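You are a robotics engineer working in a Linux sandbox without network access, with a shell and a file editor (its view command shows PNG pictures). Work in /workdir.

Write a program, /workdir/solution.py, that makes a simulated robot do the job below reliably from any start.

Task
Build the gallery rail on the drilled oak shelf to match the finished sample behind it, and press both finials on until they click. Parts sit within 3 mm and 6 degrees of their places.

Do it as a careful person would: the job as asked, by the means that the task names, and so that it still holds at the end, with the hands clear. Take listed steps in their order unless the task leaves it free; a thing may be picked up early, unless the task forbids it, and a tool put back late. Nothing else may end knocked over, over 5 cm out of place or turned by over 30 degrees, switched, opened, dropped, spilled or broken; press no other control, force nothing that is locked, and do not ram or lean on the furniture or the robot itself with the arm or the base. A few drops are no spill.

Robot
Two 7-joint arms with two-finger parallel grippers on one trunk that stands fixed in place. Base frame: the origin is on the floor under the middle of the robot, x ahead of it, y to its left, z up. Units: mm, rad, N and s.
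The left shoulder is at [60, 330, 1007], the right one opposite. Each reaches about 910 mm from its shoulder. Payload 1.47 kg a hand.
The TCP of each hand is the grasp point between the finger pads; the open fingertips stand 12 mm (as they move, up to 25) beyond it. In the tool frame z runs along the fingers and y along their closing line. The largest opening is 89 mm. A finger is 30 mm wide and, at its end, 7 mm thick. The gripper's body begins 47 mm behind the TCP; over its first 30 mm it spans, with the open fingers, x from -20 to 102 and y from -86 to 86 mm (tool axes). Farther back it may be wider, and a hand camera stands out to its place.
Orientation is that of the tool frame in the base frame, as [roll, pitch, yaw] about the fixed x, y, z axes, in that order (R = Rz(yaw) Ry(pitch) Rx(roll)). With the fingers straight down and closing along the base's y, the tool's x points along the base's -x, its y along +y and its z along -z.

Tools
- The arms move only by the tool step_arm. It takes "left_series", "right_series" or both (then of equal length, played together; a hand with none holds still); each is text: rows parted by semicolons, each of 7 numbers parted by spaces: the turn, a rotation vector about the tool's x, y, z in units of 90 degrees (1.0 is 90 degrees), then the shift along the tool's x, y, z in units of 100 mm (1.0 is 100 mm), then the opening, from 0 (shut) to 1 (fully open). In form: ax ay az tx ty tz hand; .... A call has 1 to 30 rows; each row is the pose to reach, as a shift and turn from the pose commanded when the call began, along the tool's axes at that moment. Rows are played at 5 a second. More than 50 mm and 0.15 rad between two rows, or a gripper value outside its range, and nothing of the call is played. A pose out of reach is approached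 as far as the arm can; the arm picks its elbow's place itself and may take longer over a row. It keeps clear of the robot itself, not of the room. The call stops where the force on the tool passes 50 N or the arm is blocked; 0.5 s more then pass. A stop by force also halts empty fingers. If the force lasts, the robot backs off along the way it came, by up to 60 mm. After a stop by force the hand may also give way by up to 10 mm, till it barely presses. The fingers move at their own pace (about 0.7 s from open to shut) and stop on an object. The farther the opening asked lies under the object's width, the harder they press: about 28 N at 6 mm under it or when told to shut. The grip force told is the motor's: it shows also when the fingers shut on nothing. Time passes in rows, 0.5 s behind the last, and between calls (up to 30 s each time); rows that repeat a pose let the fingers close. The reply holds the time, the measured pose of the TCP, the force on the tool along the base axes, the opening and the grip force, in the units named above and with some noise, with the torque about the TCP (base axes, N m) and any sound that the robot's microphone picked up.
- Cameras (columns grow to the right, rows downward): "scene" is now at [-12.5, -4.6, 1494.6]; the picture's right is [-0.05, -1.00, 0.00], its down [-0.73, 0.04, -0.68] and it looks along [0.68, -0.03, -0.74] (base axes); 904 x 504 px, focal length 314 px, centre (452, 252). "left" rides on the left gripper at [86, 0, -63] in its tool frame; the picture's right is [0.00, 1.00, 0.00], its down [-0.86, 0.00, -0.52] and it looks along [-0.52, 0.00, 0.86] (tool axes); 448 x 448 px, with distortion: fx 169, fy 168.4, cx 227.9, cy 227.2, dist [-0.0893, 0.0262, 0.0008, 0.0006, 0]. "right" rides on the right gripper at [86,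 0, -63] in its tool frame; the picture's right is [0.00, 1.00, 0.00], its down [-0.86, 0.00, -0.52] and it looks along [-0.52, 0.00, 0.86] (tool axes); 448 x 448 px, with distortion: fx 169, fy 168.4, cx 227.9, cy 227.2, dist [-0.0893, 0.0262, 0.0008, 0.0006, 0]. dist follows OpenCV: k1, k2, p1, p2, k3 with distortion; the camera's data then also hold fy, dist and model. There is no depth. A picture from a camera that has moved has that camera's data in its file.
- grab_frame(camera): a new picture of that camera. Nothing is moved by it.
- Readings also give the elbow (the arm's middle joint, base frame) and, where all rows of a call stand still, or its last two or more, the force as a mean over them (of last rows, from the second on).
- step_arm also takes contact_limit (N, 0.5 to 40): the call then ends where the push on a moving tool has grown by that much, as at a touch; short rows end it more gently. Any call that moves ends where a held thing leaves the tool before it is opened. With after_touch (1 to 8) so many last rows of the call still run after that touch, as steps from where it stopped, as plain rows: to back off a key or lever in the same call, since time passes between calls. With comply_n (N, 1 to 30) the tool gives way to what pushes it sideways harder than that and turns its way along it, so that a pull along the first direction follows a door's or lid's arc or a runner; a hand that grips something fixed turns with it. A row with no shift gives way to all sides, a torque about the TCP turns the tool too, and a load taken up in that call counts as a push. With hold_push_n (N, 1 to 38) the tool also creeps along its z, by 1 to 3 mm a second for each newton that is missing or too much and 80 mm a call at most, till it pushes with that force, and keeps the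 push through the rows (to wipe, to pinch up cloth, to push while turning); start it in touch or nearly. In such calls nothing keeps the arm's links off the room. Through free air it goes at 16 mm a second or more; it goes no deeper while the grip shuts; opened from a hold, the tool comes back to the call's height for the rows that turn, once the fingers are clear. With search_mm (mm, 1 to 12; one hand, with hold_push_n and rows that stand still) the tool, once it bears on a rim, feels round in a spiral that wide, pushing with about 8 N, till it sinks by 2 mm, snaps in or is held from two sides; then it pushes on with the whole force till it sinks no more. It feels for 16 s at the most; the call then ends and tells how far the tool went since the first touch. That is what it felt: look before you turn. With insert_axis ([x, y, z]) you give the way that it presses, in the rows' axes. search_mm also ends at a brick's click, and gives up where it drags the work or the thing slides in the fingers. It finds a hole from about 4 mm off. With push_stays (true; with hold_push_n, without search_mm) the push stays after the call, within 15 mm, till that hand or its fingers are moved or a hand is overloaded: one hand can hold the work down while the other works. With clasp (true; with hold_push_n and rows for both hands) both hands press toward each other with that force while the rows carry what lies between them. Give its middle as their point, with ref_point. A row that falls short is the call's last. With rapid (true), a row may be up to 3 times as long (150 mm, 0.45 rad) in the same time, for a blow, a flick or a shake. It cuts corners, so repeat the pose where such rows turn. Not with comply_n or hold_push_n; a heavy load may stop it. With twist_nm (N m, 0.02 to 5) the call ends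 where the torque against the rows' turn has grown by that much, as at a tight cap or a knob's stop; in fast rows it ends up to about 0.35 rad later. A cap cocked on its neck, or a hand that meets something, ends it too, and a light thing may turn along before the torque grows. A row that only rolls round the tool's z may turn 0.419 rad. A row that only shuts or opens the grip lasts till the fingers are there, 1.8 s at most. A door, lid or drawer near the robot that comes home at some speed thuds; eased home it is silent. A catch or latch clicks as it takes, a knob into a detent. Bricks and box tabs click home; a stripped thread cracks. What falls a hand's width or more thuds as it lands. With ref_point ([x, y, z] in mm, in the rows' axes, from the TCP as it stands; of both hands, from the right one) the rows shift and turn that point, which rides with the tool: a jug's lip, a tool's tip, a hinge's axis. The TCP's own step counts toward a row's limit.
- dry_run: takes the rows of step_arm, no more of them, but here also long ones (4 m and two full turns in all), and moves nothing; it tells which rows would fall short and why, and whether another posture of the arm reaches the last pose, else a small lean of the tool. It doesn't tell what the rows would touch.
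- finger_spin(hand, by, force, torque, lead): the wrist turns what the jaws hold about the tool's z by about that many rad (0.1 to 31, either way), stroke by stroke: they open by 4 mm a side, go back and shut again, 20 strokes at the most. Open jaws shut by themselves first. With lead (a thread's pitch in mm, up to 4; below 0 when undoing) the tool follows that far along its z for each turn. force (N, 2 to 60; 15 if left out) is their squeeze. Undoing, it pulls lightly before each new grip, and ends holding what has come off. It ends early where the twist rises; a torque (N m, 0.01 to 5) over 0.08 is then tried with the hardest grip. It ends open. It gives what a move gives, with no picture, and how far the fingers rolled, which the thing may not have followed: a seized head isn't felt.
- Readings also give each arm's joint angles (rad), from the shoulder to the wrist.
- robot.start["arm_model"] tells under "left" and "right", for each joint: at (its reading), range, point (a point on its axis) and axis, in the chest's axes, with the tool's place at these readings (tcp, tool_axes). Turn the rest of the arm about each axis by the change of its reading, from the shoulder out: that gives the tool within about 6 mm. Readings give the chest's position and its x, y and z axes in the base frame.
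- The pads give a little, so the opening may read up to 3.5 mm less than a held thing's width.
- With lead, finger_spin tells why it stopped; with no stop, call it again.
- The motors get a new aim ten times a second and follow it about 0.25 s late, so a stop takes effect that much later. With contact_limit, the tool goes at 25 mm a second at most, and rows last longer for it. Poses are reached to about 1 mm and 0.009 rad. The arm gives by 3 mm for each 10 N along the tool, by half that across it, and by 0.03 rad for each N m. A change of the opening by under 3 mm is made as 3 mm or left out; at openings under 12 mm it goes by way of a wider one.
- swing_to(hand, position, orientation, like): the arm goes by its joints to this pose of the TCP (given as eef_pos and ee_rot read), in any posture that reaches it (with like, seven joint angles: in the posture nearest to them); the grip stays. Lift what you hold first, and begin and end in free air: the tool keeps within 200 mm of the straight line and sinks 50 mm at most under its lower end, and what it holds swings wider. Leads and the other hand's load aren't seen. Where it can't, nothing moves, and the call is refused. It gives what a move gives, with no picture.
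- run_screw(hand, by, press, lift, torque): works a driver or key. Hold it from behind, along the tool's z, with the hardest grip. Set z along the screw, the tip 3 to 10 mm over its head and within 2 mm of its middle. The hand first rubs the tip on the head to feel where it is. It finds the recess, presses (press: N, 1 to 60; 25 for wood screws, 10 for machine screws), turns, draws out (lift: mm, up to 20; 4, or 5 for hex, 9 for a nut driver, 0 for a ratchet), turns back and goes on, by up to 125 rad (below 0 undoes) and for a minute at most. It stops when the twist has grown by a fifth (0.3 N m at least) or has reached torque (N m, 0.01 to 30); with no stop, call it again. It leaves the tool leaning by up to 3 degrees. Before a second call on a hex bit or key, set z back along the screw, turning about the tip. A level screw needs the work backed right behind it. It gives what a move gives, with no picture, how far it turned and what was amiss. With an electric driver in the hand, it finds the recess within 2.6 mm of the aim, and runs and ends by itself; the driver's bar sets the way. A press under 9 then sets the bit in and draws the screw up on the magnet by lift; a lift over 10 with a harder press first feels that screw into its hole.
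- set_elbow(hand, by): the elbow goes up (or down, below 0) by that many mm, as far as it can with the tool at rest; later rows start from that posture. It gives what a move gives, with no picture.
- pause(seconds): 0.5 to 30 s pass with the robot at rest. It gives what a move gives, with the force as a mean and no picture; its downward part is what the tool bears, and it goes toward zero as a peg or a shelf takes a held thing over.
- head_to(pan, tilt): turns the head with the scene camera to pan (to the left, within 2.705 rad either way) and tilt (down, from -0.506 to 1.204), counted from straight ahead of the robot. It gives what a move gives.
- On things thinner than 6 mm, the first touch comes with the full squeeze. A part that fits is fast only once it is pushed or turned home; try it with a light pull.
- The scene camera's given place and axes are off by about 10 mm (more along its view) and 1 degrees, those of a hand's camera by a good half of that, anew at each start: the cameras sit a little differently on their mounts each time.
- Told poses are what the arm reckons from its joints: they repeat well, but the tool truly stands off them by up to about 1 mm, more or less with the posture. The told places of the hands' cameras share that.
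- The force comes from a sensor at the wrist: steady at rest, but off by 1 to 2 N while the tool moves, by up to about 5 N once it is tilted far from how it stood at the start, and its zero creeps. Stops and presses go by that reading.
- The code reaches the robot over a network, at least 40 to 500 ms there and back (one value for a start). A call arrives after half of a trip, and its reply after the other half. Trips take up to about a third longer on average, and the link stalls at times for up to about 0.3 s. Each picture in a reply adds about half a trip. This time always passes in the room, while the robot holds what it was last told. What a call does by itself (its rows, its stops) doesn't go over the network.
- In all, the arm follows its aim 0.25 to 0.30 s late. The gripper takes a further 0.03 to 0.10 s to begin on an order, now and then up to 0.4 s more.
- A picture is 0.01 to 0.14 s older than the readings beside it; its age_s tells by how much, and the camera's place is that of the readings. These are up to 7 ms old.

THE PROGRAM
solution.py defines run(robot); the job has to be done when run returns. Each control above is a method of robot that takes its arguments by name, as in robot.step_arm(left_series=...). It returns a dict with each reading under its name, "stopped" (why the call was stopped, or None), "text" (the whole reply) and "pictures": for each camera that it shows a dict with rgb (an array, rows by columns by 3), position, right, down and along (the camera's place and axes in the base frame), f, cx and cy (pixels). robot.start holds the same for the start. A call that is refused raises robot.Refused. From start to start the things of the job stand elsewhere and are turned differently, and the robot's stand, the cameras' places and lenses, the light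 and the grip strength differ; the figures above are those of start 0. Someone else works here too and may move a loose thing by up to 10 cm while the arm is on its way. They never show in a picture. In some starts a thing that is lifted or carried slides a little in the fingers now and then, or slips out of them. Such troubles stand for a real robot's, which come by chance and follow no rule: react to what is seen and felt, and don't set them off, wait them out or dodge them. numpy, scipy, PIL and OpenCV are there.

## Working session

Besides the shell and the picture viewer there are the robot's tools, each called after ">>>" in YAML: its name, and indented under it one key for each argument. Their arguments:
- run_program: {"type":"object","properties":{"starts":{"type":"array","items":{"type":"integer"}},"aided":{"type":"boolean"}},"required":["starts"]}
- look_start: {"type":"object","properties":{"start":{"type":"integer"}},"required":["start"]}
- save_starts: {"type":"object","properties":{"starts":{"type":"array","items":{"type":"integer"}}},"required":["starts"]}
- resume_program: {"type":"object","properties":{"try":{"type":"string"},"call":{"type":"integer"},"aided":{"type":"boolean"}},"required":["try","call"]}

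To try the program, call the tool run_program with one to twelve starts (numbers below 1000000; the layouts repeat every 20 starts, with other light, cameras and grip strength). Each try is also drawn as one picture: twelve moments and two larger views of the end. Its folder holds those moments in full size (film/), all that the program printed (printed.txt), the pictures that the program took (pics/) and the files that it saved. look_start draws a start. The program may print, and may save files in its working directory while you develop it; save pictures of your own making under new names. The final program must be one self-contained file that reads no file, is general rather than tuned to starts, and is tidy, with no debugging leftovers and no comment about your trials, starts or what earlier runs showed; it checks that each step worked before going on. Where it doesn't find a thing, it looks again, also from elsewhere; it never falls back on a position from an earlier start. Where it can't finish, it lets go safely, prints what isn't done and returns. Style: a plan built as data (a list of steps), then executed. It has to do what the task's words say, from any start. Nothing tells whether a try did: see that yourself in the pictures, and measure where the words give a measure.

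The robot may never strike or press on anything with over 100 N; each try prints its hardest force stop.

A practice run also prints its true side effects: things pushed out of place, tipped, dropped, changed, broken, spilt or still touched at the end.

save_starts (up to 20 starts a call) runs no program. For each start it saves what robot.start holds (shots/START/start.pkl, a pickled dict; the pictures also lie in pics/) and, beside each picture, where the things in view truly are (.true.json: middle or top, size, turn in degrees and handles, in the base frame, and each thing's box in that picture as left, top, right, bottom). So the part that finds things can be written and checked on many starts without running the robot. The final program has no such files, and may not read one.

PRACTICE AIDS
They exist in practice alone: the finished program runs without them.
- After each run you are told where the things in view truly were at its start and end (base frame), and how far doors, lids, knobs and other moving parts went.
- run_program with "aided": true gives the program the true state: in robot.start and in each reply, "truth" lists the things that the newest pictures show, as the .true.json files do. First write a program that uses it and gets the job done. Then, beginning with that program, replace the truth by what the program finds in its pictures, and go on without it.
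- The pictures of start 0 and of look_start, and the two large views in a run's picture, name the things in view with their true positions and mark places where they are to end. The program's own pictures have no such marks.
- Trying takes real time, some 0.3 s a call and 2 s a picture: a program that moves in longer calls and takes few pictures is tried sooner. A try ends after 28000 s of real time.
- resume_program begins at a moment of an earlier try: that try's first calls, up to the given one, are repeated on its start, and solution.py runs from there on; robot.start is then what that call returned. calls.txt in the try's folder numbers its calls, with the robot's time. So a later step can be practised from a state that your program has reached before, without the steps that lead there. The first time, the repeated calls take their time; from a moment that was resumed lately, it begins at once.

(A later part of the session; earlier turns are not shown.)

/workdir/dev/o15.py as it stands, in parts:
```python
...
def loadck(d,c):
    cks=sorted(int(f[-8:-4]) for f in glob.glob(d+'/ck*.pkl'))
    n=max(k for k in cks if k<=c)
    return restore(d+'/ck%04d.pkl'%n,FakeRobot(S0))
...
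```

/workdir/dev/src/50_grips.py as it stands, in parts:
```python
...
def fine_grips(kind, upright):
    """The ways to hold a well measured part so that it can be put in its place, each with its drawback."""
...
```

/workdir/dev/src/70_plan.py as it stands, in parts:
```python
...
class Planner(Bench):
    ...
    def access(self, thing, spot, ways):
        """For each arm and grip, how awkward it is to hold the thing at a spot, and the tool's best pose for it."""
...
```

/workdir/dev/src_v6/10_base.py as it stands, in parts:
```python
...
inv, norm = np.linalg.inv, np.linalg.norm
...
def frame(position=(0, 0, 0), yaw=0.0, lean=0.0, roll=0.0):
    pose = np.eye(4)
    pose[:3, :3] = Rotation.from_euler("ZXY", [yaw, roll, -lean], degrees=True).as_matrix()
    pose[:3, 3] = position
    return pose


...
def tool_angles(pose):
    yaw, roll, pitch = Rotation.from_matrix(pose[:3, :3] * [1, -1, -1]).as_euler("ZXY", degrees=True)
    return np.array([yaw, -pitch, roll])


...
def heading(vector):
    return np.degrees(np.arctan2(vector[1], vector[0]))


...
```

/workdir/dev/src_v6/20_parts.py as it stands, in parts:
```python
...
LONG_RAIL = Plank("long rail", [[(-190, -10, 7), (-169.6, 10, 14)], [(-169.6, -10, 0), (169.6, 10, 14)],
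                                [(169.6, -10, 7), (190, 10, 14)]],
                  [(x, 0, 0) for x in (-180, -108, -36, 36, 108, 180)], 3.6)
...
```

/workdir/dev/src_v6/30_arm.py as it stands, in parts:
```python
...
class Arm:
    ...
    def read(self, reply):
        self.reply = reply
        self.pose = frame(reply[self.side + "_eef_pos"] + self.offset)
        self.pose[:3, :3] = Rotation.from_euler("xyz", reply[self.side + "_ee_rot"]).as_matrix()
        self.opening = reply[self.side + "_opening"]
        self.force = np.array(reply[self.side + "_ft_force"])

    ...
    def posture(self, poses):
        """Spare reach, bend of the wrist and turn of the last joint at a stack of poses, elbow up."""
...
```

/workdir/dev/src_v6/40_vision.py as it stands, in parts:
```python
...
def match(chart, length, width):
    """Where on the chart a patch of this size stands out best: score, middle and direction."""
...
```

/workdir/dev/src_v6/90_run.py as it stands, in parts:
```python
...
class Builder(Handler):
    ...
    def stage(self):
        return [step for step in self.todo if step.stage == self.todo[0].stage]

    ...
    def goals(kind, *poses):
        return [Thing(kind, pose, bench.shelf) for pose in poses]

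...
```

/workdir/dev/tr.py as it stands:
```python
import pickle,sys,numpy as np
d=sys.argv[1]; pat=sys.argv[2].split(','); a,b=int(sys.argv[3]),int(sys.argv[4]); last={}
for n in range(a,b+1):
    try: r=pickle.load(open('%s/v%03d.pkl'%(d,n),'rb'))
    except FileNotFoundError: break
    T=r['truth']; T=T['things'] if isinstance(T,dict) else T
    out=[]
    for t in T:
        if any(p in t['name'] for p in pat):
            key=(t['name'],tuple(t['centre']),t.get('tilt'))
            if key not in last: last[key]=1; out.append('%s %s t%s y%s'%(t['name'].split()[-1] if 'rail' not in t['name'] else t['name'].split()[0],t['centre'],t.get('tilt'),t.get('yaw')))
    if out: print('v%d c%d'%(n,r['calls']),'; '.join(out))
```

>>> run_program:
  starts: [234,254,274,243,263,250,270,290,260,261,262,266]
  aided: true

```text
start 234: the program ran to its end; ended at 1561 s after 778 calls; force stops 0; side effects: none; picture: runs/035_start234/film.png
truly, at the start (base frame, mm): drilled oak shelf middle [767.0, 3.0, 751.0], turned 100.0 degrees; turned spindle middle [676.0, 371.0, 781.0], turned -90.0 degrees; turned spindle middle [676.0, 335.0, 781.0], turned -90.0 degrees; turned spindle middle [676.0, 299.0, 781.0], turned -90.0 degrees; turned spindle middle [676.0, 263.0, 781.0], turned -90.0 degrees; turned spindle middle [724.0, 371.0, 781.0], turned -90.0 degrees; turned spindle middle [724.0, 335.0, 781.0], turned -90.0 degrees; turned spindle middle [724.0, 299.0, 781.0], turned -90.0 degrees; turned spindle middle [724.0, 263.0, 781.0], turned -90.0 degrees; dark corner post middle [676.0, 407.0, 788.0], turned -90.0 degrees; short top rail middle [749.0, -309.0, 747.0], turned -92.0 degrees; dark corner post middle [724.0, 407.0, 788.0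], turned -90.0 degrees; short top rail middle [725.0, -376.0, 747.0], turned -91.0 degrees; long top rail middle [564.0, -8.0, 747.0], turned -98.0 degrees; dark finial middle [595.0, -256.0, 752.0], turned -71.0 degrees; dark finial middle [580.0, -339.0, 752.0], turned -121.0 degrees
truly, at the end (base frame, mm): drilled oak shelf middle [767.0, 3.0, 751.0], turned 100.0 degrees; turned spindle middle [741.0, -185.0, 784.0], turned -81.0 degrees; turned spindle middle [822.0, 50.0, 784.0], turned -68.0 degrees; turned spindle middle [848.0, -92.0, 784.0], turned -149.0 degrees; turned spindle middle [735.0, 180.0, 784.0], turned -99.0 degrees; turned spindle middle [676.0, 169.0, 784.0], turned -158.0 degrees; turned spindle middle [809.0, 120.0, 784.0], turned -157.0 degrees; turned spindle middle [835.0, -21.0, 784.0], turned -158.0 degrees; dark corner post middle [861.0, -163.0, 791.0], turned 161.0 degrees; short top rail middle [735.0, 180.0, 814.0], turned 101.0 degrees; dark corner post middle [796.0, 191.0, 791.0], turned -172.0 degrees; short top rail middle [800.0, -174.0, 814.0], turned 101.0 degrees; long top rail middle [829.0, 14.0, 814.0], turned -80.0 degrees; dark finial middle [796.0, 191.0, 833.0], turned -90.0 degrees; dark finial middle [861.0, -163.0, 833.0], turned -172.0 degrees
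Mishap: the long rail stands proud.
Mishap: the long rail stands proud.

start 254: the program ran to its end; ended at 1354 s after 624 calls; force stops 0; side effects: none; picture: runs/035_start254/film.png
truly, at the start (base frame, mm): drilled oak shelf middle [767.0, 3.0, 751.0], turned 100.0 degrees; turned spindle middle [676.0, 371.0, 781.0], turned -90.0 degrees; turned spindle middle [676.0, 335.0, 781.0], turned -90.0 degrees; turned spindle middle [676.0, 299.0, 781.0], turned -90.0 degrees; turned spindle middle [676.0, 263.0, 781.0], turned -90.0 degrees; turned spindle middle [724.0, 371.0, 781.0], turned -90.0 degrees; turned spindle middle [724.0, 335.0, 781.0], turned -90.0 degrees; turned spindle middle [724.0, 299.0, 781.0], turned -90.0 degrees; turned spindle middle [724.0, 263.0, 781.0], turned -90.0 degrees; dark corner post middle [676.0, 407.0, 788.0], turned -90.0 degrees; short top rail middle [749.0, -309.0, 747.0], turned -92.0 degrees; dark corner post middle [724.0, 407.0, 788.0], turned -90.0 degrees; short top rail middle [725.0, -376.0, 747.0], turned -91.0 degrees; long top rail middle [564.0, -8.0, 747.0], turned -98.0 degrees; dark finial middle [595.0, -256.0, 752.0], turned -71.0 degrees; dark finial middle [580.0, -339.0, 752.0], turned -121.0 degrees
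truly, at the end (base frame, mm): drilled oak shelf middle [767.0, 3.0, 751.0], turned 100.0 degrees; turned spindle middle [741.0, -185.0, 784.0], turned -82.0 degrees; turned spindle middle [822.0, 50.0, 784.0], turned -68.0 degrees; turned spindle middle [848.0, -92.0, 784.0], turned -149.0 degrees; turned spindle middle [800.0, -174.0, 784.0], turned -169.0 degrees; turned spindle middle [735.0, 180.0, 784.0], turned -97.0 degrees; turned spindle middle [676.0, 169.0, 784.0], turned -151.0 degrees; turned spindle middle [809.0, 121.0, 784.0], turned -157.0 degrees; turned spindle middle [835.0, -21.0, 784.0], turned -158.0 degrees; dark corner post middle [861.0, -163.0, 791.0], turned 172.0 degrees; short top rail middle [735.0, 180.0, 814.0], turned 100.0 degrees; dark corner post middle [796.0, 191.0, 791.0], turned -170.0 degrees; short top rail middle [800.0, -174.0, 814.0], turned 100.0 degrees; long top rail middle [829.0, 14.0, 814.0], turned -80.0 degrees; dark finial middle [796.0, 191.0, 833.0], turned -69.0 degrees; dark finial middle [861.0, -163.0, 833.0], turned -167.0 degrees

start 274: the program ran to its end; ended at 1128 s after 630 calls; force stops 0; side effects: none; picture: runs/035_start274/film.png
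truly, at the start (base frame, mm): drilled oak shelf middle [767.0, 3.0, 751.0], turned 100.0 degrees; turned spindle middle [676.0, 371.0, 781.0], turned -90.0 degrees; turned spindle middle [676.0, 335.0, 781.0], turned -90.0 degrees; turned spindle middle [676.0, 299.0, 781.0], turned -90.0 degrees; turned spindle middle [676.0, 263.0, 781.0], turned -90.0 degrees; turned spindle middle [724.0, 371.0, 781.0], turned -90.0 degrees; turned spindle middle [724.0, 335.0, 781.0], turned -90.0 degrees; turned spindle middle [724.0, 299.0, 781.0], turned -90.0 degrees; turned spindle middle [724.0, 263.0, 781.0], turned -90.0 degrees; dark corner post middle [676.0, 407.0, 788.0], turned -90.0 degrees; short top rail middle [749.0, -309.0, 747.0], turned -92.0 degrees; dark corner post middle [724.0, 407.0, 788.0], turned -90.0 degrees; short top rail middle [725.0, -376.0, 747.0], turned -91.0 degrees; long top rail middle [564.0, -8.0, 747.0], turned -98.0 degrees; dark finial middle [595.0, -256.0, 752.0], turned -71.0 degrees; dark finial middle [580.0, -339.0, 752.0], turned -121.0 degrees
truly, at the end (base frame, mm): drilled oak shelf middle [767.0, 3.0, 751.0], turned 101.0 degrees; turned spindle middle [741.0, -185.0, 784.0], turned -80.0 degrees; turned spindle middle [822.0, 50.0, 784.0], turned -68.0 degrees; turned spindle middle [848.0, -92.0, 784.0], turned -149.0 degrees; turned spindle middle [800.0, -174.0, 784.0], turned -170.0 degrees; turned spindle middle [734.0, 180.0, 784.0], turned -99.0 degrees; turned spindle middle [675.0, 169.0, 784.0], turned -158.0 degrees; turned spindle middle [808.0, 120.0, 784.0], turned -159.0 degrees; turned spindle middle [835.0, -21.0, 784.0], turned -159.0 degrees; dark corner post middle [861.0, -163.0, 791.0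], turned 171.0 degrees; short top rail middle [734.0, 180.0, 814.0], turned 101.0 degrees; dark corner post middle [795.0, 191.0, 791.0], turned -169.0 degrees; short top rail middle [800.0, -174.0, 814.0], turned 101.0 degrees; long top rail middle [828.0, 14.0, 814.0], turned -79.0 degrees; dark finial middle [795.0, 191.0, 833.0], turned -73.0 degrees; dark finial middle [861.0, -163.0, 833.0], turned -60.0 degrees

start 243: the program ran to its end; ended at 1048 s after 611 calls; force stops 0; side effects: none; picture: runs/035_start243/film.png
truly, at the start (base frame, mm): drilled oak shelf middle [729.0, -3.0, 751.0], turned 99.0 degrees; turned spindle middle [676.0, 421.0, 781.0], turned -90.0 degrees; turned spindle middle [676.0, 385.0, 781.0], turned -90.0 degrees; turned spindle middle [676.0, 349.0, 781.0], turned -90.0 degrees; turned spindle middle [676.0, 313.0, 781.0], turned -90.0 degrees; turned spindle middle [724.0, 421.0, 781.0], turned -90.0 degrees; turned spindle middle [724.0, 385.0, 781.0], turned -90.0 degrees; turned spindle middle [724.0, 349.0, 781.0], turned -90.0 degrees; turned spindle middle [724.0, 313.0, 781.0], turned -90.0 degrees; dark corner post middle [676.0, 457.0, 788.0], turned -90.0 degrees; short top rail middle [739.0, -263.0, 747.0], turned -91.0 degrees; dark corner post middle [724.0, 457.0, 788.0], turned -90.0 degrees; short top rail middle [763.0, -344.0, 747.0], turned -60.0 degrees; long top rail middle [551.0, -8.0, 747.0], turned -100.0 degrees; dark finial middle [556.0, -226.0, 752.0], turned -85.0 degrees; dark finial middle [554.0, -267.0, 752.0], turned -83.0 degrees
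truly, at the end (base frame, mm): drilled oak shelf middle [729.0, -3.0, 751.0], turned 99.0 degrees; turned spindle middle [643.0, 166.0, 784.0], turned -112.0 degrees; turned spindle middle [774.0, 113.0, 784.0], turned -161.0 degrees; turned spindle middle [785.0, 42.0, 784.0], turned -160.0 degrees; turned spindle middle [696.0, -190.0, 784.0], turned 169.0 degrees; turned spindle middle [702.0, 175.0, 784.0], turned -113.0 degrees; turned spindle middle [796.0, -29.0, 784.0], turned 177.0 degrees; turned spindle middle [807.0, -101.0, 784.0], turned 158.0 degrees; dark corner post middle [817.0, -172.0, 791.0], turned 172.0 degrees; short top rail middle [756.0, -181.0, 814.0], turned 99.0 degrees; dark corner post middle [764.0, 184.0, 791.0], turned 177.0 degrees; short top rail middle [703.0, 175.0, 814.0], turned 99.0 degrees; long top rail middle [790.0, 6.0, 814.0], turned -81.0 degrees; dark finial middle [764.0, 184.0, 833.0], turned -71.0 degrees; dark finial middle [817.0, -172.0, 833.0], turned -126.0 degrees
Mishap: the short rail does not sit in the fingers as it should.

start 263: the program ran to its end; ended at 1091 s after 635 calls; force stops 0; side effects: none; picture: runs/035_start263/film.png
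truly, at the start (base frame, mm): drilled oak shelf middle [729.0, -3.0, 751.0], turned 99.0 degrees; turned spindle middle [676.0, 421.0, 781.0], turned -90.0 degrees; turned spindle middle [676.0, 385.0, 781.0], turned -90.0 degrees; turned spindle middle [676.0, 349.0, 781.0], turned -90.0 degrees; turned spindle middle [676.0, 313.0, 781.0], turned -90.0 degrees; turned spindle middle [724.0, 421.0, 781.0], turned -90.0 degrees; turned spindle middle [724.0, 385.0, 781.0], turned -90.0 degrees; turned spindle middle [724.0, 349.0, 781.0], turned -90.0 degrees; turned spindle middle [724.0, 313.0, 781.0], turned -90.0 degrees; dark corner post middle [676.0, 457.0, 788.0], turned -90.0 degrees; short top rail middle [739.0, -263.0, 747.0], turned -91.0 degrees; dark corner post middle [724.0, 457.0, 788.0], turned -90.0 degrees; short top rail middle [763.0, -344.0, 747.0], turned -60.0 degrees; long top rail middle [551.0, -8.0, 747.0], turned -100.0 degrees; dark finial middle [556.0, -226.0, 752.0], turned -85.0 degrees; dark finial middle [554.0, -267.0, 752.0], turned -83.0 degrees
truly, at the end (base frame, mm): drilled oak shelf middle [729.0, -3.0, 751.0], turned 99.0 degrees; turned spindle middle [643.0, 166.0, 784.0], turned -112.0 degrees; turned spindle middle [774.0, 113.0, 784.0], turned -160.0 degrees; turned spindle middle [785.0, 42.0, 784.0], turned -161.0 degrees; turned spindle middle [696.0, -190.0, 784.0], turned 169.0 degrees; turned spindle middle [702.0, 175.0, 784.0], turned -113.0 degrees; turned spindle middle [796.0, -29.0, 784.0], turned 177.0 degrees; turned spindle middle [806.0, -101.0, 784.0], turned 157.0 degrees; dark corner post middle [817.0, -172.0, 791.0], turned 170.0 degrees; short top rail middle [756.0, -181.0, 814.0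], turned 99.0 degrees; dark corner post middle [764.0, 184.0, 791.0], turned 178.0 degrees; short top rail middle [702.0, 175.0, 814.0], turned 99.0 degrees; long top rail middle [790.0, 6.0, 814.0], turned -82.0 degrees; dark finial middle [764.0, 184.0, 833.0], turned -80.0 degrees; dark finial middle [817.0, -172.0, 833.0], turned -131.0 degrees
Mishap: the fingers did not get hold of the short rail.

start 250: the program ran to its end; ended at 1266 s after 660 calls; force stops 0; side effects: none; picture: runs/035_start250/film.png
truly, at the start (base frame, mm): drilled oak shelf middle [762.0, 59.0, 751.0], turned 83.0 degrees; turned spindle middle [676.0, 421.0, 781.0], turned -90.0 degrees; turned spindle middle [676.0, 385.0, 781.0], turned -90.0 degrees; turned spindle middle [676.0, 349.0, 781.0], turned -90.0 degrees; turned spindle middle [676.0, 313.0, 781.0], turned -90.0 degrees; turned spindle middle [724.0, 421.0, 781.0], turned -90.0 degrees; turned spindle middle [724.0, 385.0, 781.0], turned -90.0 degrees; turned spindle middle [724.0, 349.0, 781.0], turned -90.0 degrees; turned spindle middle [724.0, 313.0, 781.0], turned -90.0 degrees; dark corner post middle [676.0, 457.0, 788.0], turned -90.0 degrees; short top rail middle [741.0, -253.0, 747.0], turned -102.0 degrees; dark corner post middle [724.0, 457.0, 788.0], turned -90.0 degrees; short top rail middle [704.0, -343.0, 747.0], turned -95.0 degrees; long top rail middle [570.0, 107.0, 747.0], turned -93.0 degrees; dark finial middle [586.0, -249.0, 752.0], turned -66.0 degrees; dark finial middle [547.0, -208.0, 752.0], turned -105.0 degrees
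truly, at the end (base frame, mm): drilled oak shelf middle [762.0, 59.0, 751.0], turned 83.0 degrees; turned spindle middle [827.0, 86.0, 784.0], turned -155.0 degrees; turned spindle middle [819.0, 15.0, 784.0], turned -167.0 degrees; turned spindle middle [810.0, -57.0, 784.0], turned -165.0 degrees; turned spindle middle [739.0, -120.0, 784.0], turned 173.0 degrees; turned spindle middle [837.0, 158.0, 784.0], turned -154.0 degrees; turned spindle middle [724.0, 244.0, 784.0], turned -122.0 degrees; turned spindle middle [680.0, -113.0, 784.0], turned -175.0 degrees; short top rail middle [739.0, -120.0, 814.0], turned 83.0 degrees; dark corner post middle [846.0, 229.0, 791.0], turned -175.0 degrees; short top rail middle [784.0, 237.0, 814.0], turned 83.0 degrees; long top rail middle [823.0, 51.0, 814.0], turned 83.0 degrees; dark finial middle [846.0, 229.0, 833.0], turned 3.0 degrees; dark finial middle [800.0, -128.0, 833.0], turned -61.0 degrees
Mishap: the spindle slipped out of the fingers.

start 270: the program ran to its end; ended at 1752 s after 857 calls; force stops 0; side effects: none; picture: runs/035_start270/film.png
truly, at the start (base frame, mm): drilled oak shelf middle [762.0, 59.0, 751.0], turned 83.0 degrees; turned spindle middle [676.0, 421.0, 781.0], turned -90.0 degrees; turned spindle middle [676.0, 385.0, 781.0], turned -90.0 degrees; turned spindle middle [676.0, 349.0, 781.0], turned -90.0 degrees; turned spindle middle [676.0, 313.0, 781.0], turned -90.0 degrees; turned spindle middle [724.0, 421.0, 781.0], turned -90.0 degrees; turned spindle middle [724.0, 385.0, 781.0], turned -90.0 degrees; turned spindle middle [724.0, 349.0, 781.0], turned -90.0 degrees; turned spindle middle [724.0, 313.0, 781.0], turned -90.0 degrees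; dark corner post middle [676.0, 457.0, 788.0], turned -90.0 degrees; short top rail middle [741.0, -253.0, 747.0], turned -102.0 degrees; dark corner post middle [724.0, 457.0, 788.0], turned -90.0 degrees; short top rail middle [704.0, -343.0, 747.0], turned -95.0 degrees; long top rail middle [570.0, 107.0, 747.0], turned -93.0 degrees; dark finial middle [586.0, -249.0, 752.0], turned -66.0 degrees; dark finial middle [547.0, -208.0, 752.0], turned -105.0 degrees
truly, at the end (base frame, mm): drilled oak shelf middle [761.0, 59.0, 751.0], turned 83.0 degrees; turned spindle middle [837.0, 158.0, 784.0], turned -150.0 degrees; turned spindle middle [827.0, 86.0, 784.0], turned -153.0 degrees; turned spindle middle [809.0, -56.0, 784.0], turned -172.0 degrees; turned spindle middle [739.0, -120.0, 784.0], turned -172.0 degrees; turned spindle middle [724.0, 245.0, 784.0], turned -110.0 degrees; turned spindle middle [784.0, 237.0, 784.0], turned -142.0 degrees; turned spindle middle [818.0, 15.0, 784.0], turned -168.0 degrees; turned spindle middle [679.0, -112.0, 784.0], turned -174.0 degrees; dark corner post middle [800.0, -128.0, 791.0], turned -87.0 degrees; short top rail middle [738.0, -120.0, 814.0], turned 83.0 degrees; dark corner post middle [846.0, 229.0, 791.0], turned -173.0 degrees; short top rail middle [785.0, 236.0, 819.0], turned 83.0 degrees; long top rail middle [881.0, 23.0, 747.0], turned 83.0 degrees; dark finial middle [586.0, -249.0, 752.0], turned -66.0 degrees; dark finial middle [547.0, -208.0, 752.0], turned -105.0 degrees
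Mishap: the short rail slipped out of the fingers.
Mishap: the long rail stands proud.
Mishap: no way to lay the long rail.
Mishap: no way to lay the long rail.
Mishap: no way to lay the long rail.
Mishap: no way to lay the long rail.
Mishap: no way to lay the long rail.
Mishap: no way to lay the long rail.
Mishap: no way to lay the long rail.
Mishap: no way to lay the long rail.
Mishap: no way to lay the long rail.
Mishap: no way to lay the long rail.
Mishap: no way to lay the long rail.
Mishap: no way to lay the long rail.
Mishap: no way to lay the long rail.
Not done: lay the long rail.
Not done: press the long rail down.
Not done: press the long rail down.
Not done: set a finial on its post.
Not done: press a finial home.
Not done: set a finial on its post.
Not done: press a finial home.
Not done: press a short rail down.
Not done: press a short rail down.

start 290: the program ran to its end; ended at 1854 s after 1077 calls; force stops 0; side effects: none; picture: runs/035_start290/film.png
truly, at the start (base frame, mm): drilled oak shelf middle [762.0, 59.0, 751.0], turned 83.0 degrees; turned spindle middle [676.0, 421.0, 781.0], turned -90.0 degrees; turned spindle middle [676.0, 385.0, 781.0], turned -90.0 degrees; turned spindle middle [676.0, 349.0, 781.0], turned -90.0 degrees; turned spindle middle [676.0, 313.0, 781.0], turned -90.0 degrees; turned spindle middle [724.0, 421.0, 781.0], turned -90.0 degrees; turned spindle middle [724.0, 385.0, 781.0], turned -90.0 degrees; turned spindle middle [724.0, 349.0, 781.0], turned -90.0 degrees; turned spindle middle [724.0, 313.0, 781.0], turned -90.0 degrees; dark corner post middle [676.0, 457.0, 788.0], turned -90.0 degrees; short top rail middle [741.0, -253.0, 747.0], turned -102.0 degrees; dark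 corner post middle [724.0, 457.0, 788.0], turned -90.0 degrees; short top rail middle [704.0, -343.0, 747.0], turned -95.0 degrees; long top rail middle [570.0, 107.0, 747.0], turned -93.0 degrees; dark finial middle [586.0, -249.0, 752.0], turned -66.0 degrees; dark finial middle [547.0, -208.0, 752.0], turned -105.0 degrees
truly, at the end (base frame, mm): drilled oak shelf middle [762.0, 59.0, 751.0], turned 83.0 degrees; turned spindle middle [837.0, 158.0, 784.0], turned -140.0 degrees; turned spindle middle [828.0, 86.0, 784.0], turned -155.0 degrees; turned spindle middle [811.0, -56.0, 784.0], turned -170.0 degrees; turned spindle middle [740.0, -120.0, 784.0], turned -177.0 degrees; turned spindle middle [725.0, 245.0, 784.0], turned -109.0 degrees; turned spindle middle [784.0, 237.0, 784.0], turned -142.0 degrees; turned spindle middle [819.0, 15.0, 784.0], turned -153.0 degrees; turned spindle middle [679.0, -113.0, 784.0], turned -171.0 degrees; dark corner post middle [802.0, -128.0, 791.0], turned -72.0 degrees; short top rail middle [742.0, -121.0, 819.0], turned 84.0 degrees; dark corner post middle [846.0, 229.0, 791.0], turned -175.0 degrees; short top rail middle [784.0, 237.0, 815.0], turned 83.0 degrees; long top rail middle [825.0, 51.0, 814.0], turned 83.0 degrees; dark finial middle [847.0, 229.0, 833.0], turned -3.0 degrees; dark finial middle [804.0, -128.0, 834.0], turned -179.0 degrees
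Mishap: the short rail stands proud.
Mishap: the short rail stands proud.
Mishap: the short rail stands proud.
Mishap: the short rail stands proud.
Mishap: the short rail stands proud.
Mishap: the short rail stands proud.
Mishap: the short rail stands proud.
Mishap: the short rail stands proud.
Mishap: the short rail stands proud.
Mishap: the short rail stands proud.
Mishap: the short rail stands proud.
Mishap: the short rail stands proud.
Mishap: the short rail stands proud.
Mishap: the short rail stands proud.
Mishap: the short rail stands proud.
Not done: press a short rail down.
Not done: press a short rail down.

start 260: the program ran to its end; ended at 1002 s after 635 calls; force stops 0; side effects: none; picture: runs/035_start260/film.png
truly, at the start (base frame, mm): drilled oak shelf middle [745.0, -10.0, 751.0], turned -90.0 degrees; turned spindle middle [676.0, 371.0, 781.0], turned -90.0 degrees; turned spindle middle [676.0, 335.0, 781.0], turned -90.0 degrees; turned spindle middle [676.0, 299.0, 781.0], turned -90.0 degrees; turned spindle middle [676.0, 263.0, 781.0], turned -90.0 degrees; turned spindle middle [724.0, 371.0, 781.0], turned -90.0 degrees; turned spindle middle [724.0, 335.0, 781.0], turned -90.0 degrees; turned spindle middle [724.0, 299.0, 781.0], turned -90.0 degrees; turned spindle middle [724.0, 263.0, 781.0], turned -90.0 degrees; dark corner post middle [676.0, 407.0, 788.0], turned -90.0 degrees; short top rail middle [755.0, -305.0, 747.0], turned -81.0 degrees; dark corner post middle [724.0, 407.0, 788.0], turned -90.0 degrees; short top rail middle [716.0, -395.0, 747.0], turned -108.0 degrees; long top rail middle [561.0, -3.0, 747.0], turned -90.0 degrees; dark finial middle [597.0, -241.0, 752.0], turned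 -67.0 degrees; dark finial middle [640.0, -312.0, 752.0], turned -112.0 degrees
truly, at the end (base frame, mm): drilled oak shelf middle [745.0, -10.0, 751.0], turned -90.0 degrees; turned spindle middle [683.0, 26.0, 784.0], turned -120.0 degrees; turned spindle middle [683.0, -46.0, 784.0], turned -169.0 degrees; turned spindle middle [683.0, -118.0, 784.0], turned -179.0 degrees; turned spindle middle [745.0, 170.0, 784.0], turned -160.0 degrees; turned spindle middle [805.0, 170.0, 784.0], turned -149.0 degrees; turned spindle middle [683.0, 98.0, 784.0], turned -158.0 degrees; dark corner post middle [683.0, -190.0, 791.0], turned -80.0 degrees; short top rail middle [745.0, -190.0, 814.0], turned -90.0 degrees; dark corner post middle [683.0, 170.0, 791.0], turned -111.0 degrees; short top rail middle [745.0, 170.0, 814.0], turned -90.0 degrees; long top rail middle [683.0, -10.0, 814.0], turned -90.0 degrees; dark finial middle [683.0, 170.0, 833.0], turned -51.0 degrees; dark finial middle [683.0, -190.0, 833.0], turned -87.0 degrees
Mishap: the fingers did not get hold of the short rail.

start 261: the program ran to its end; ended at 1011 s after 604 calls; force stops 0; side effects: none; picture: runs/035_start261/film.png
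truly, at the start (base frame, mm): drilled oak shelf middle [745.0, 90.0, 751.0], turned -90.0 degrees; turned spindle middle [676.0, 471.0, 781.0], turned -90.0 degrees; turned spindle middle [676.0, 435.0, 781.0], turned -90.0 degrees; turned spindle middle [676.0, 399.0, 781.0], turned -90.0 degrees; turned spindle middle [676.0, 363.0, 781.0], turned -90.0 degrees; turned spindle middle [724.0, 471.0, 781.0], turned -90.0 degrees; turned spindle middle [724.0, 435.0, 781.0], turned -90.0 degrees; turned spindle middle [724.0, 399.0, 781.0], turned -90.0 degrees; turned spindle middle [724.0, 363.0, 781.0], turned -90.0 degrees; dark corner post middle [676.0, 507.0, 788.0], turned -90.0 degrees; short top rail middle [771.0, -196.0, 747.0], turned -86.0 degrees; dark corner post middle [724.0, 507.0, 788.0], turned -90.0 degrees; short top rail middle [750.0, -282.0, 747.0], turned -103.0 degrees; long top rail middle [581.0, 51.0, 747.0], turned -88.0 degrees; dark finial middle [566.0, -199.0, 752.0], turned -85.0 degrees; dark finial middle [608.0, -247.0, 749.0], turned -154.0 degrees
truly, at the end (base frame, mm): drilled oak shelf middle [745.0, 90.0, 751.0], turned -90.0 degrees; turned spindle middle [805.0, 270.0, 784.0], turned -101.0 degrees; turned spindle middle [683.0, 198.0, 784.0], turned -148.0 degrees; turned spindle middle [683.0, 126.0, 784.0], turned -160.0 degrees; turned spindle middle [745.0, 270.0, 784.0], turned -150.0 degrees; turned spindle middle [683.0, 54.0, 784.0], turned -159.0 degrees; turned spindle middle [683.0, -18.0, 784.0], turned -170.0 degrees; dark corner post middle [683.0, -90.0, 791.0], turned -180.0 degrees; short top rail middle [745.0, -90.0, 814.0], turned -90.0 degrees; dark corner post middle [683.0, 270.0,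 791.0], turned -119.0 degrees; short top rail middle [745.0, 270.0, 814.0], turned -90.0 degrees; long top rail middle [683.0, 90.0, 814.0], turned -90.0 degrees; dark finial middle [683.0, -90.0, 833.0], turned -76.0 degrees; dark finial middle [683.0, 270.0, 833.0], turned 124.0 degrees

start 262: the program ran to its end; ended at 1512 s after 825 calls; force stops 0; side effects: none; picture: runs/035_start262/film.png
truly, at the start (base frame, mm): drilled oak shelf middle [745.0, 90.0, 751.0], turned -90.0 degrees; turned spindle middle [676.0, 471.0, 781.0], turned -90.0 degrees; turned spindle middle [676.0, 435.0, 781.0], turned -90.0 degrees; turned spindle middle [676.0, 399.0, 781.0], turned -90.0 degrees; turned spindle middle [676.0, 363.0, 781.0], turned -90.0 degrees; turned spindle middle [724.0, 471.0, 781.0], turned -90.0 degrees; turned spindle middle [724.0, 435.0, 781.0], turned -90.0 degrees; turned spindle middle [724.0, 399.0, 781.0], turned -90.0 degrees; turned spindle middle [724.0, 363.0, 781.0], turned -90.0 degrees; dark corner post middle [676.0, 507.0, 788.0], turned -90.0 degrees; short top rail middle [711.0, -197.0, 747.0], turned -105.0 degrees; dark corner post middle [724.0, 507.0, 788.0], turned -90.0 degrees; short top rail middle [709.0, -291.0, 747.0], turned -82.0 degrees; long top rail middle [593.0, 157.0, 747.0], turned -98.0 degrees; dark finial middle [607.0, -117.0, 749.0], turned -154.0 degrees; dark finial middle [527.0, -240.0, 752.0], turned -66.0 degrees
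truly, at the end (base frame, mm): drilled oak shelf middle [745.0, 90.0, 751.0], turned -90.0 degrees; turned spindle middle [683.0, 54.0, 784.0], turned -122.0 degrees; turned spindle middle [683.0, -18.0, 784.0], turned -168.0 degrees; turned spindle middle [805.0, 270.0, 784.0], turned -150.0 degrees; turned spindle middle [683.0, 198.0, 784.0], turned -149.0 degrees; turned spindle middle [683.0, 126.0, 784.0], turned -159.0 degrees; turned spindle middle [745.0, 270.0, 784.0], turned -35.0 degrees; dark corner post middle [683.0, -90.0, 791.0], turned -179.0 degrees; short top rail middle [745.0, 270.0, 814.0], turned -90.0 degrees; dark corner post middle [683.0, 270.0, 791.0], turned -120.0 degrees; short top rail middle [744.0, -90.0, 814.0], turned -90.0 degrees; long top rail middle [683.0, 90.0, 814.0], turned -90.0 degrees; dark finial middle [683.0, 270.0, 833.0], turned -55.0 degrees; dark finial middle [683.0, -90.0, 833.0], turned 4.0 degrees
Mishap: the spindle slipped out of the fingers.
Mishap: the finial slipped out of the fingers.
Mishap: the finial slipped out of the fingers.

start 266: the program ran to its end; ended at 1855 s after 1030 calls; force stops 0; side effects: none; picture: runs/035_start266/film.png
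truly, at the start (base frame, mm): drilled oak shelf middle [745.0, 40.0, 751.0], turned -90.0 degrees; turned spindle middle [676.0, 421.0, 781.0], turned -90.0 degrees; turned spindle middle [676.0, 385.0, 781.0], turned -90.0 degrees; turned spindle middle [676.0, 349.0, 781.0], turned -90.0 degrees; turned spindle middle [676.0, 313.0, 781.0], turned -90.0 degrees; turned spindle middle [724.0, 421.0, 781.0], turned -90.0 degrees; turned spindle middle [724.0, 385.0, 781.0], turned -90.0 degrees; turned spindle middle [724.0, 349.0, 781.0], turned -90.0 degrees; turned spindle middle [724.0, 313.0, 781.0], turned -90.0 degrees; dark corner post middle [676.0, 457.0, 788.0], turned -90.0 degrees; short top rail middle [770.0, -212.0, 747.0], turned -86.0 degrees; dark corner post middle [724.0, 457.0, 788.0], turned -90.0 degrees; short top rail middle [686.0, -365.0, 747.0], turned 48.0 degrees; long top rail middle [570.0, -11.0, 747.0], turned -95.0 degrees; dark finial middle [644.0, -253.0, 752.0], turned -89.0 degrees; dark finial middle [562.0, -300.0, 752.0], turned -61.0 degrees
truly, at the end (base frame, mm): drilled oak shelf middle [736.0, 43.0, 751.0], turned -89.0 degrees; turned spindle middle [671.0, 150.0, 784.0], turned -158.0 degrees; turned spindle middle [673.0, 78.0, 784.0], turned -158.0 degrees; turned spindle middle [676.0, -66.0, 784.0], turned -167.0 degrees; turned spindle middle [732.0, 224.0, 784.0], turned -159.0 degrees; turned spindle middle [739.0, -137.0, 784.0], turned 160.0 degrees; turned spindle middle [674.0, 6.0, 784.0], turned -164.0 degrees; dark corner post middle [677.0, -138.0, 791.0], turned -78.0 degrees; short top rail middle [739.0, -137.0, 814.0], turned -89.0 degrees; dark corner post middle [670.0, 222.0, 791.0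], turned -108.0 degrees; short top rail middle [732.0, 224.0, 814.0], turned -89.0 degrees; long top rail middle [673.0, 42.0, 814.0], turned -89.0 degrees; dark finial middle [677.0, -138.0, 833.0], turned -46.0 degrees; dark finial middle [670.0, 222.0, 833.0], turned -59.0 degrees
Mishap: the spindle would not go onto its place.
Mishap: the short rail is not where it was.
```

```bash
cd /workdir; cat > dev/sq.sh <<'EOF'
#!/bin/bash
# sq.sh dir 'start regex' nlines : squeezed log, only last press line of each press
awk -v s="$2" '$0~s{p=1} p' $1/log.txt | grep -v " touch \|there?\|refresh \(rack\|finial\|shelf\)\|flat off" | awk '/press \[/{if(prev&&substr($1,3)+0>pc+2)print prev; prev=$0; pc=substr($1,3)+0; next}{if(prev)print prev; prev=""; print} END{print prev}' | sed 's/  */ /g; s/\[ /[/g' | cut -c1-${4:-165} | head -$3
EOF
chmod +x dev/sq.sh; dev/sq.sh runs/035_start270 "lay the long" 40; python dev/tr.py runs/035_start270 "rail,post" 92 125 | cut -c1-200
```

```text
[c460 v89 t942] ===== lay the long rail 8.00 left [569.75 106.96 747.16] [-92.91 -15.03 -0.02] grip [-6.49 0. 30.12] 36.00 -> [705.61 60.16 824.03] [82.82 -16.06 0.1
[c464 v90 t957] refresh long rail [-0.14 -0.05 -0.34 -0.04 0. -0.13] 0.90
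[c470 v90 t967] gripped 20.00 [0.8 -0.4 0.2] [-0.04 -0.13 0.16 -0.03 0.21 0.17]
[c474 v91 t978] in hand [0.35 -0.13 2.22 0.1 0.08 0.18] 0.80 at [645.17 48.31 762.24]
[c478 v92 t985] put [0. 0.] from [0.38 -0.65 3.67 -0.03 0.12 0.1 ]
[c480 v92 t989] put at [-0.13 0.07 0.28 0.09 0.06 0.13] 20.00
[c482 v92 t993] ===== lay the long rail 5.41 left [705.97 60.22 824.03] [-96.45 -13.71 34.87] grip [3.91 -8.36 18.94] 36.00 -> [822.64 50.43 813.29] [-97.21 -15.05 3
[c485 v93 t1007] refresh long rail [-0.73 0.71 0.3 0.01 -0. 0.22] 0.61
[c492 v93 t1019] gripped 24.40 [-0.2 -0.5 1.8] [-0.68 -0.78 -0.21 0.36 0.1 -0.04]
[c495 v94 t1024] in hand [-0.39 -0.36 0. -0.08 -0.38 0.11] 0.45 at [618.9 73.57 764.64]
[c495 v94 t1024] in hand, slack [-3.25 -1.28 4.03 -2.02 -1.32 0.34] 0.51
[c502 v95 t1037] put [0. 0.] from [0.01 -0.04 21.88 -0.06 0.09 0.08]
[c504 v95 t1043] put at [-0.17 0.52 5.98 0.13 -0.4 0.11] 24.10
[c507 v95 t1048] put at [0.38 1.64 6. 0.21 -0.21 -0.2 ] 24.10
[c510 v95 t1053] put at [-1.27 0.08 5.38 0.11 -0.29 0.11] 24.10
[c513 v95 t1058] put at [-0.66 1.4 4.86 -0.16 -0.04 -0.3 ] 24.10
[c516 v95 t1064] put at [-0.45 2.22 1.61 0.02 0.28 -0.35] 24.10
[c519 v95 t1068] eased [1.12 -1.45 -0.01] [1.31 3.55 2.21 0.02 0.28 -0.4 ] [-0.6 0.5 3. ]
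[c531 v95 t1093] press [90. -0. -20.] [-1.88 -1.1 -3. ] [-0.44 -0.68 5.73] [-0.9 -0.3 8.2] 0.00
[c533 v95 t1096] TROUBLE the long rail stands proud
[c565 v107 t1163] fit 0.94 [0. -0. -1. 753.16]
[c565 v107 t1163] lead long rail 0.89 [879.09 19.85 739.47 83.77 -0.02] -> 1.00 [880.62 22.88 746.43] [0. -0. -1.] 
[c565 v107 t1163] FOUND long rail [880.62 22.88 746.43] None
[c565 v107 t1163] TROUBLE no way to lay the long rail
[c589 v116 t1210] refresh long rail [-0.07 0.23 0.27 0.06 0.01 0.09] 0.92
[c589 v116 t1210] TROUBLE no way to lay the long rail
[c613 v125 t1259] refresh long rail [0.07 -0.1 -0.33 0.09 0.03 0.08] 0.93
[c613 v125 t1259] TROUBLE no way to lay the long rail
[c637 v134 t1308] refresh long rail [0.06 -0.26 -0.69 0.06 0.02 0.05] 0.94
[c637 v134 t1308] TROUBLE no way to lay the long rail
[c661 v143 t1356] refresh long rail [-0.34 0.13 -0.41 0. 0.01 -0.06] 0.94
[c661 v143 t1356] TROUBLE no way to lay the long rail
[c685 v152 t1404] refresh long rail [0.14 -0.13 -0.37 0.07 0.01 0.04] 0.90
[c685 v152 t1404] TROUBLE no way to lay the long rail
[c709 v161 t1451] refresh long rail [0.18 0.28 -0.94 -0.11 0.06 -0.04] 0.91
[c709 v161 t1451] TROUBLE no way to lay the long rail
[c733 v170 t1499] refresh long rail [-0.4 0.1 -0.52 0. 0.03 0.05] 0.95
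[c733 v170 t1499] TROUBLE no way to lay the long rail
[c757 v179 t1548] refresh long rail [0.11 -0.33 -0.29 -0.07 0.02 -0.11] 0.93
[c757 v179 t1548] TROUBLE no way to lay the long rail
v92 c485 post [800.0, -128.0, 791.0] t0 y-95.0; short [739.0, -120.0, 814.0] t0 y83.0; post [846.0, 229.0, 791.0] t0 y-176.0; short [785.0, 238.0, 814.0] t0 y83.0; long [706.0, 60.0, 824.0] t1 y83.0
v93 c495 short [784.0, 238.0, 814.0] t0 y83.0; long [620.0, 73.0, 765.0] t9 y83.0
v94 c497 long [824.0, 49.0, 860.0] t8 y82.0
v95 c539 short [738.0, -120.0, 814.0] t0 y83.0; short [785.0, 236.0, 819.0] t4 y83.0; long [881.0, 23.0, 747.0] t180 y83.0
```

```bash
cd /workdir; dev/sq.sh runs/035_start290 "lay the long" 40; python dev/tr.py runs/035_start290 "rail,post,finial" 76 105 | cut -c1-250
```

```text
[c405 v76 t727] ===== lay the long rail 7.98 left [568.44 106.88 747.62] [-93.24 -0.16 -0.01] grip [-36. 0. 27.09] 36.00 -> [704.66 59.9 824.75] [82.64 -0.92 0.13]
[c409 v77 t741] refresh long rail [0.9 0.3 0.21 -0.03 0. -0.08] 0.96
[c415 v77 t750] gripped 20.00 [-0.2 0.2 0.3] [0.42 0.44 0.04 -0.08 -0.15 -0.03]
[c419 v78 t759] in hand [-0.04 0.34 -0.49 0.01 0.26 0.14] 0.98 at [643.99 59.74 762.95]
[c424 v79 t767] put [0. 0.] from [-0.41 0.09 4.55 -0.05 -0.1 -0.02]
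[c426 v79 t770] put at [-0.92 0.47 0.81 0.07 0.13 -0.07] 20.00
[c428 v79 t774] ===== lay the long rail 5.39 left [704.71 59.89 824.75] [-96.78 -13.88 34.87] grip [3.91 -8.36 18.94] 36.00 -> [821.34 49.63 814.01] [-97.55 -15.22 3
[c431 v80 t787] refresh long rail [0.03 1.4 0.5 0.08 -0.02 0.12] 0.66
[c437 v80 t795] gripped 24.40 [0.6 1.4 1.5] [-0.47 -0.01 0.2 0.1 0.13 -0.06]
[c440 v81 t800] in hand [-0.22 0.08 -0.65 0.27 -0.3 -0.09] 0.62 at [605.69 61.42 765.62]
[c440 v81 t800] in hand, slack [-0.23 0.1 -0.66 0.98 -0.3 -0.28] 0.63
[c454 v82 t818] put [0. 0.] from [-0.05 0.27 19.87 0.04 0.11 -0.07]
[c456 v82 t822] put at [-0.64 -0.47 14.2 0.06 0.75 -0.1 ] 24.40
[c461 v82 t830] put at [-0.39 0.49 6.06 0.22 -0.39 0.02] 24.40
[c464 v82 t834] put at [-1.06 0.27 4.34 0.11 -0.4 0.04] 24.40
[c467 v82 t838] put at [0.03 -1.17 4.46 0.22 -0.39 0.07] 24.40
[c470 v82 t842] put at [-0.48 0.18 4.26 0.21 -0.27 0.02] 24.40
[c473 v82 t846] put at [-1.15 0.71 4.37 0.26 -0.27 0.01] 24.40
[c476 v82 t850] put at [-1.89 0.09 4.26 0.21 -0.27 0.07] 24.40
[c479 v82 t854] put at [-1.42 -0.46 4.46 0.21 -0.27 0.13] 24.40
[c484 v82 t859] put [2. 0.] from [-0.43 1.57 21.78 0.15 0.12 -0.1 ]
[c486 v82 t862] put at [-0.59 1.53 16.43 0.33 0.44 -0.15] 24.40
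[c489 v82 t867] put at [0.32 1.99 13.14 0.47 0.28 -0.17] 24.40
[c492 v82 t871] put at [-0.11 0.9 9.92 0.35 0.27 -0.26] 24.40
[c495 v82 t875] put at [0.85 0.32 10.02 0.35 0.27 -0.15] 24.00
[c498 v82 t879] put at [1.3 1.89 10.32 0.37 0.15 -0.26] 24.00
[c501 v82 t883] put at [1.76 3.15 10.22 0.32 0.15 -0.36] 24.00
[c504 v82 t888] put at [0.56 2.41 1.61 0.43 -0.24 -0.03] 24.00
[c507 v82 t892] eased [1.46 1.12 -0. ] [-0.56 3.36 1.5 0.37 -0.25 -0.13] [-0.6 -0.6 3.1]
[c520 v82 t914] press [90. -0. -20.] [-1.68 -1.16 -6. ] [0.55 -0.16 1.53] [-0.1 0.5 7.1] 0.00
[c534 v82 t937] press [-80. 0. 25.] [-1.65 0.57 -9. ] [0.07 0.03 -0.89] [-1.7 -0.3 8.3] 0.00
[c536 v82 t940] ===== set a finial on its post 0.40 left [584.83 -249.2 752.77] [-64.23 27.98 -0. ] grip [4.55 -3.83 31.2 ] 35.00 -> [844.55 227.92 833.33] [2.53 28.
[c543 v83 t952] gripped 18.50 [0.2 -0.8 0.3] [-0.49 0.25 0.51 -0.19 0.04 -0.04]
[c546 v84 t960] in hand [0.09 0.22 0.14 -0.01 0.03 -0. ] 0.56 at [783.96 300.19 795.24]
[c554 v86 t974] put [0. 0.] from [-0.51 0.01 14.12 -0.06 -0.02 0.09]
[c556 v86 t979] put at [-0.53 0.47 1.63 0.09 0. 0.04] 18.50
[c572 v87 t1004] press [60. -0. -25.] [-3.3 0.68 -15. ] [0.28 -0.52 -2.14] [1. -0.6 12.9] 11.20
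[c573 v87 t1005] extra {'heard': 'snap'}
[c573 v87 t1005] press [60. -0. -25.] [-4.24 1.04 -18. ] [-0.42 -0.12 -2.84] [-0.7 -0.1 14.6] 11.20
[c575 v87 t1008] ===== set a finial on its post 0.55 right [545.03 -208.81 753.58] [73.15 20.01 0. ] grip [1.32 7.49 30.71] 35.00 -> [796.82 -128. 832.18] [2.48 20.1
v76 c409 post [801.0, -128.0, 791.0] t0 y-68.0; short [739.0, -120.0, 814.0] t0 y83.0; post [846.0, 230.0, 791.0] t0 y-177.0; short [785.0, 237.0, 814.0] t0 y83.0; long [570.0, 107.0, 747.0] t0 y-93.0; finial [586.0, -249.0, 752.0] t0 y-66.0; finial 
v77 c419 long [645.0, 60.0, 762.0] t1 y83.0
v78 c421 long [705.0, 60.0, 854.0] t2 y83.0
v79 c431 long [707.0, 61.0, 824.0] t1 y83.0
v80 c440 post [800.0, -128.0, 791.0] t0 y-68.0; short [784.0, 237.0, 814.0] t0 y83.0; long [607.0, 61.0, 765.0] t0 y83.0
v81 c442 long [824.0, 49.0, 859.0] t0 y82.0
v82 c538 post [801.0, -128.0, 791.0] t1 y-72.0; short [740.0, -120.0, 819.0] t4 y83.0; post [846.0, 229.0, 791.0] t0 y-176.0; short [784.0, 238.0, 814.0] t0 y83.0; long [824.0, 51.0, 814.0] t1 y83.0
v83 c546 finial [786.0, 301.0, 795.0] t0 y-3.0
v84 c548 finial [846.0, 229.0, 873.0] t0 y-3.0
v85 c550 finial [757.0, 241.0, 902.0] t0 y-3.0
v86 c560 finial [846.0, 229.0, 835.0] t0 y-3.0
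v87 c579 finial [846.0, 229.0, 833.0] t0 y-3.0
v88 c587 finial [762.0, -211.0, 763.0] t0 y180.0
v89 c589 finial [798.0, -127.0, 871.0] t0 y180.0
v90 c602 finial [801.0, -128.0, 835.0] t0 y-180.0
v91 c630 post [802.0, -128.0, 791.0] t3 y-72.0; short [742.0, -120.0, 819.0] t4 y83.0; post [846.0, 229.0, 791.0] t1 y-176.0; short [785.0, 237.0, 815.0] t1 y83.0; long [825.0, 51.0, 814.0] t3 y83.0; finial [847.0, 229.0, 833.0] t1 y-3.0; finial [804
```

```bash
cd /workdir/dev; cat > o34.py <<'EOF'
exec(open('/workdir/dev/o15.py').read().split("if __name__")[0])
for s,c in (('290',405),('234',520),('243',470),('261',450)):
    d='/workdir/runs/035_start'+s
    c=[int(re.match(r'\[c(\d+)',l)[1]) for l in open(d+'/log.txt') if '===== lay the long' in l][0]
    b=loadck(d,c); rail=[t for t in b.things if t.kind is LONG_RAIL][0]; goal=b.stage[0].goals[0]; home=b.shelf.local
    ways=[w for w in fine_grips(LONG_RAIL,True) if w.cost<5]
    print(s,b.shelf.middle,heading(home[:,0]))
    for dx,dyaw in ((0,0),(15,0),(25,0),(35,0),(45,0),(20,4),(20,-4),(30,3),(30,-3)):
        b.shelf.local=frame(home[:3,3]-[dx,0,0],heading(home[:,0])+dyaw)
        cost,T=b.access(rail,goal,ways); tot=cost+[w.cost for w in ways]; a,k=np.unravel_index(np.argmin(tot),tot.shape)
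        print('  ',dx,dyaw,'%.2f %.2f'%(tot.min(),cost[a,k]),b.arms[a].side,inv(goal.pose)[:3]@T[k][:,3],tool_angles(T[k]),'spare %.0f'%b.arms[a].posture(T[k])[0])
EOF
python o34.py; python view.py ../runs/035_start290/v001.pkl ../runs/035_start290/v007.pkl -s 1.5
```

```text
290 [759.7   57.92 751.64] 172.6353343690953Traceback (most recent call last):
  File "/workdir/dev/o34.py", line 11, in <module>
    print('  ',dx,dyaw,'%.2f %.2f'%(tot.min(),cost[a,k]),b.arms[a].side,inv(goal.pose)[:3]@T[k][:,3],tool_angles(T[k]),'spare %.0f'%b.arms[a].posture(T[k])[0])
                                                                        ~~~~~~~~~~~~~~~~~~^~~~~~~~~~
ValueError: matmul: Input operand 1 has a mismatch in its core dimension 0, with gufunc signature (n?,k),(k,m?)->(n?,m?) (size 126 is different from 4)
```

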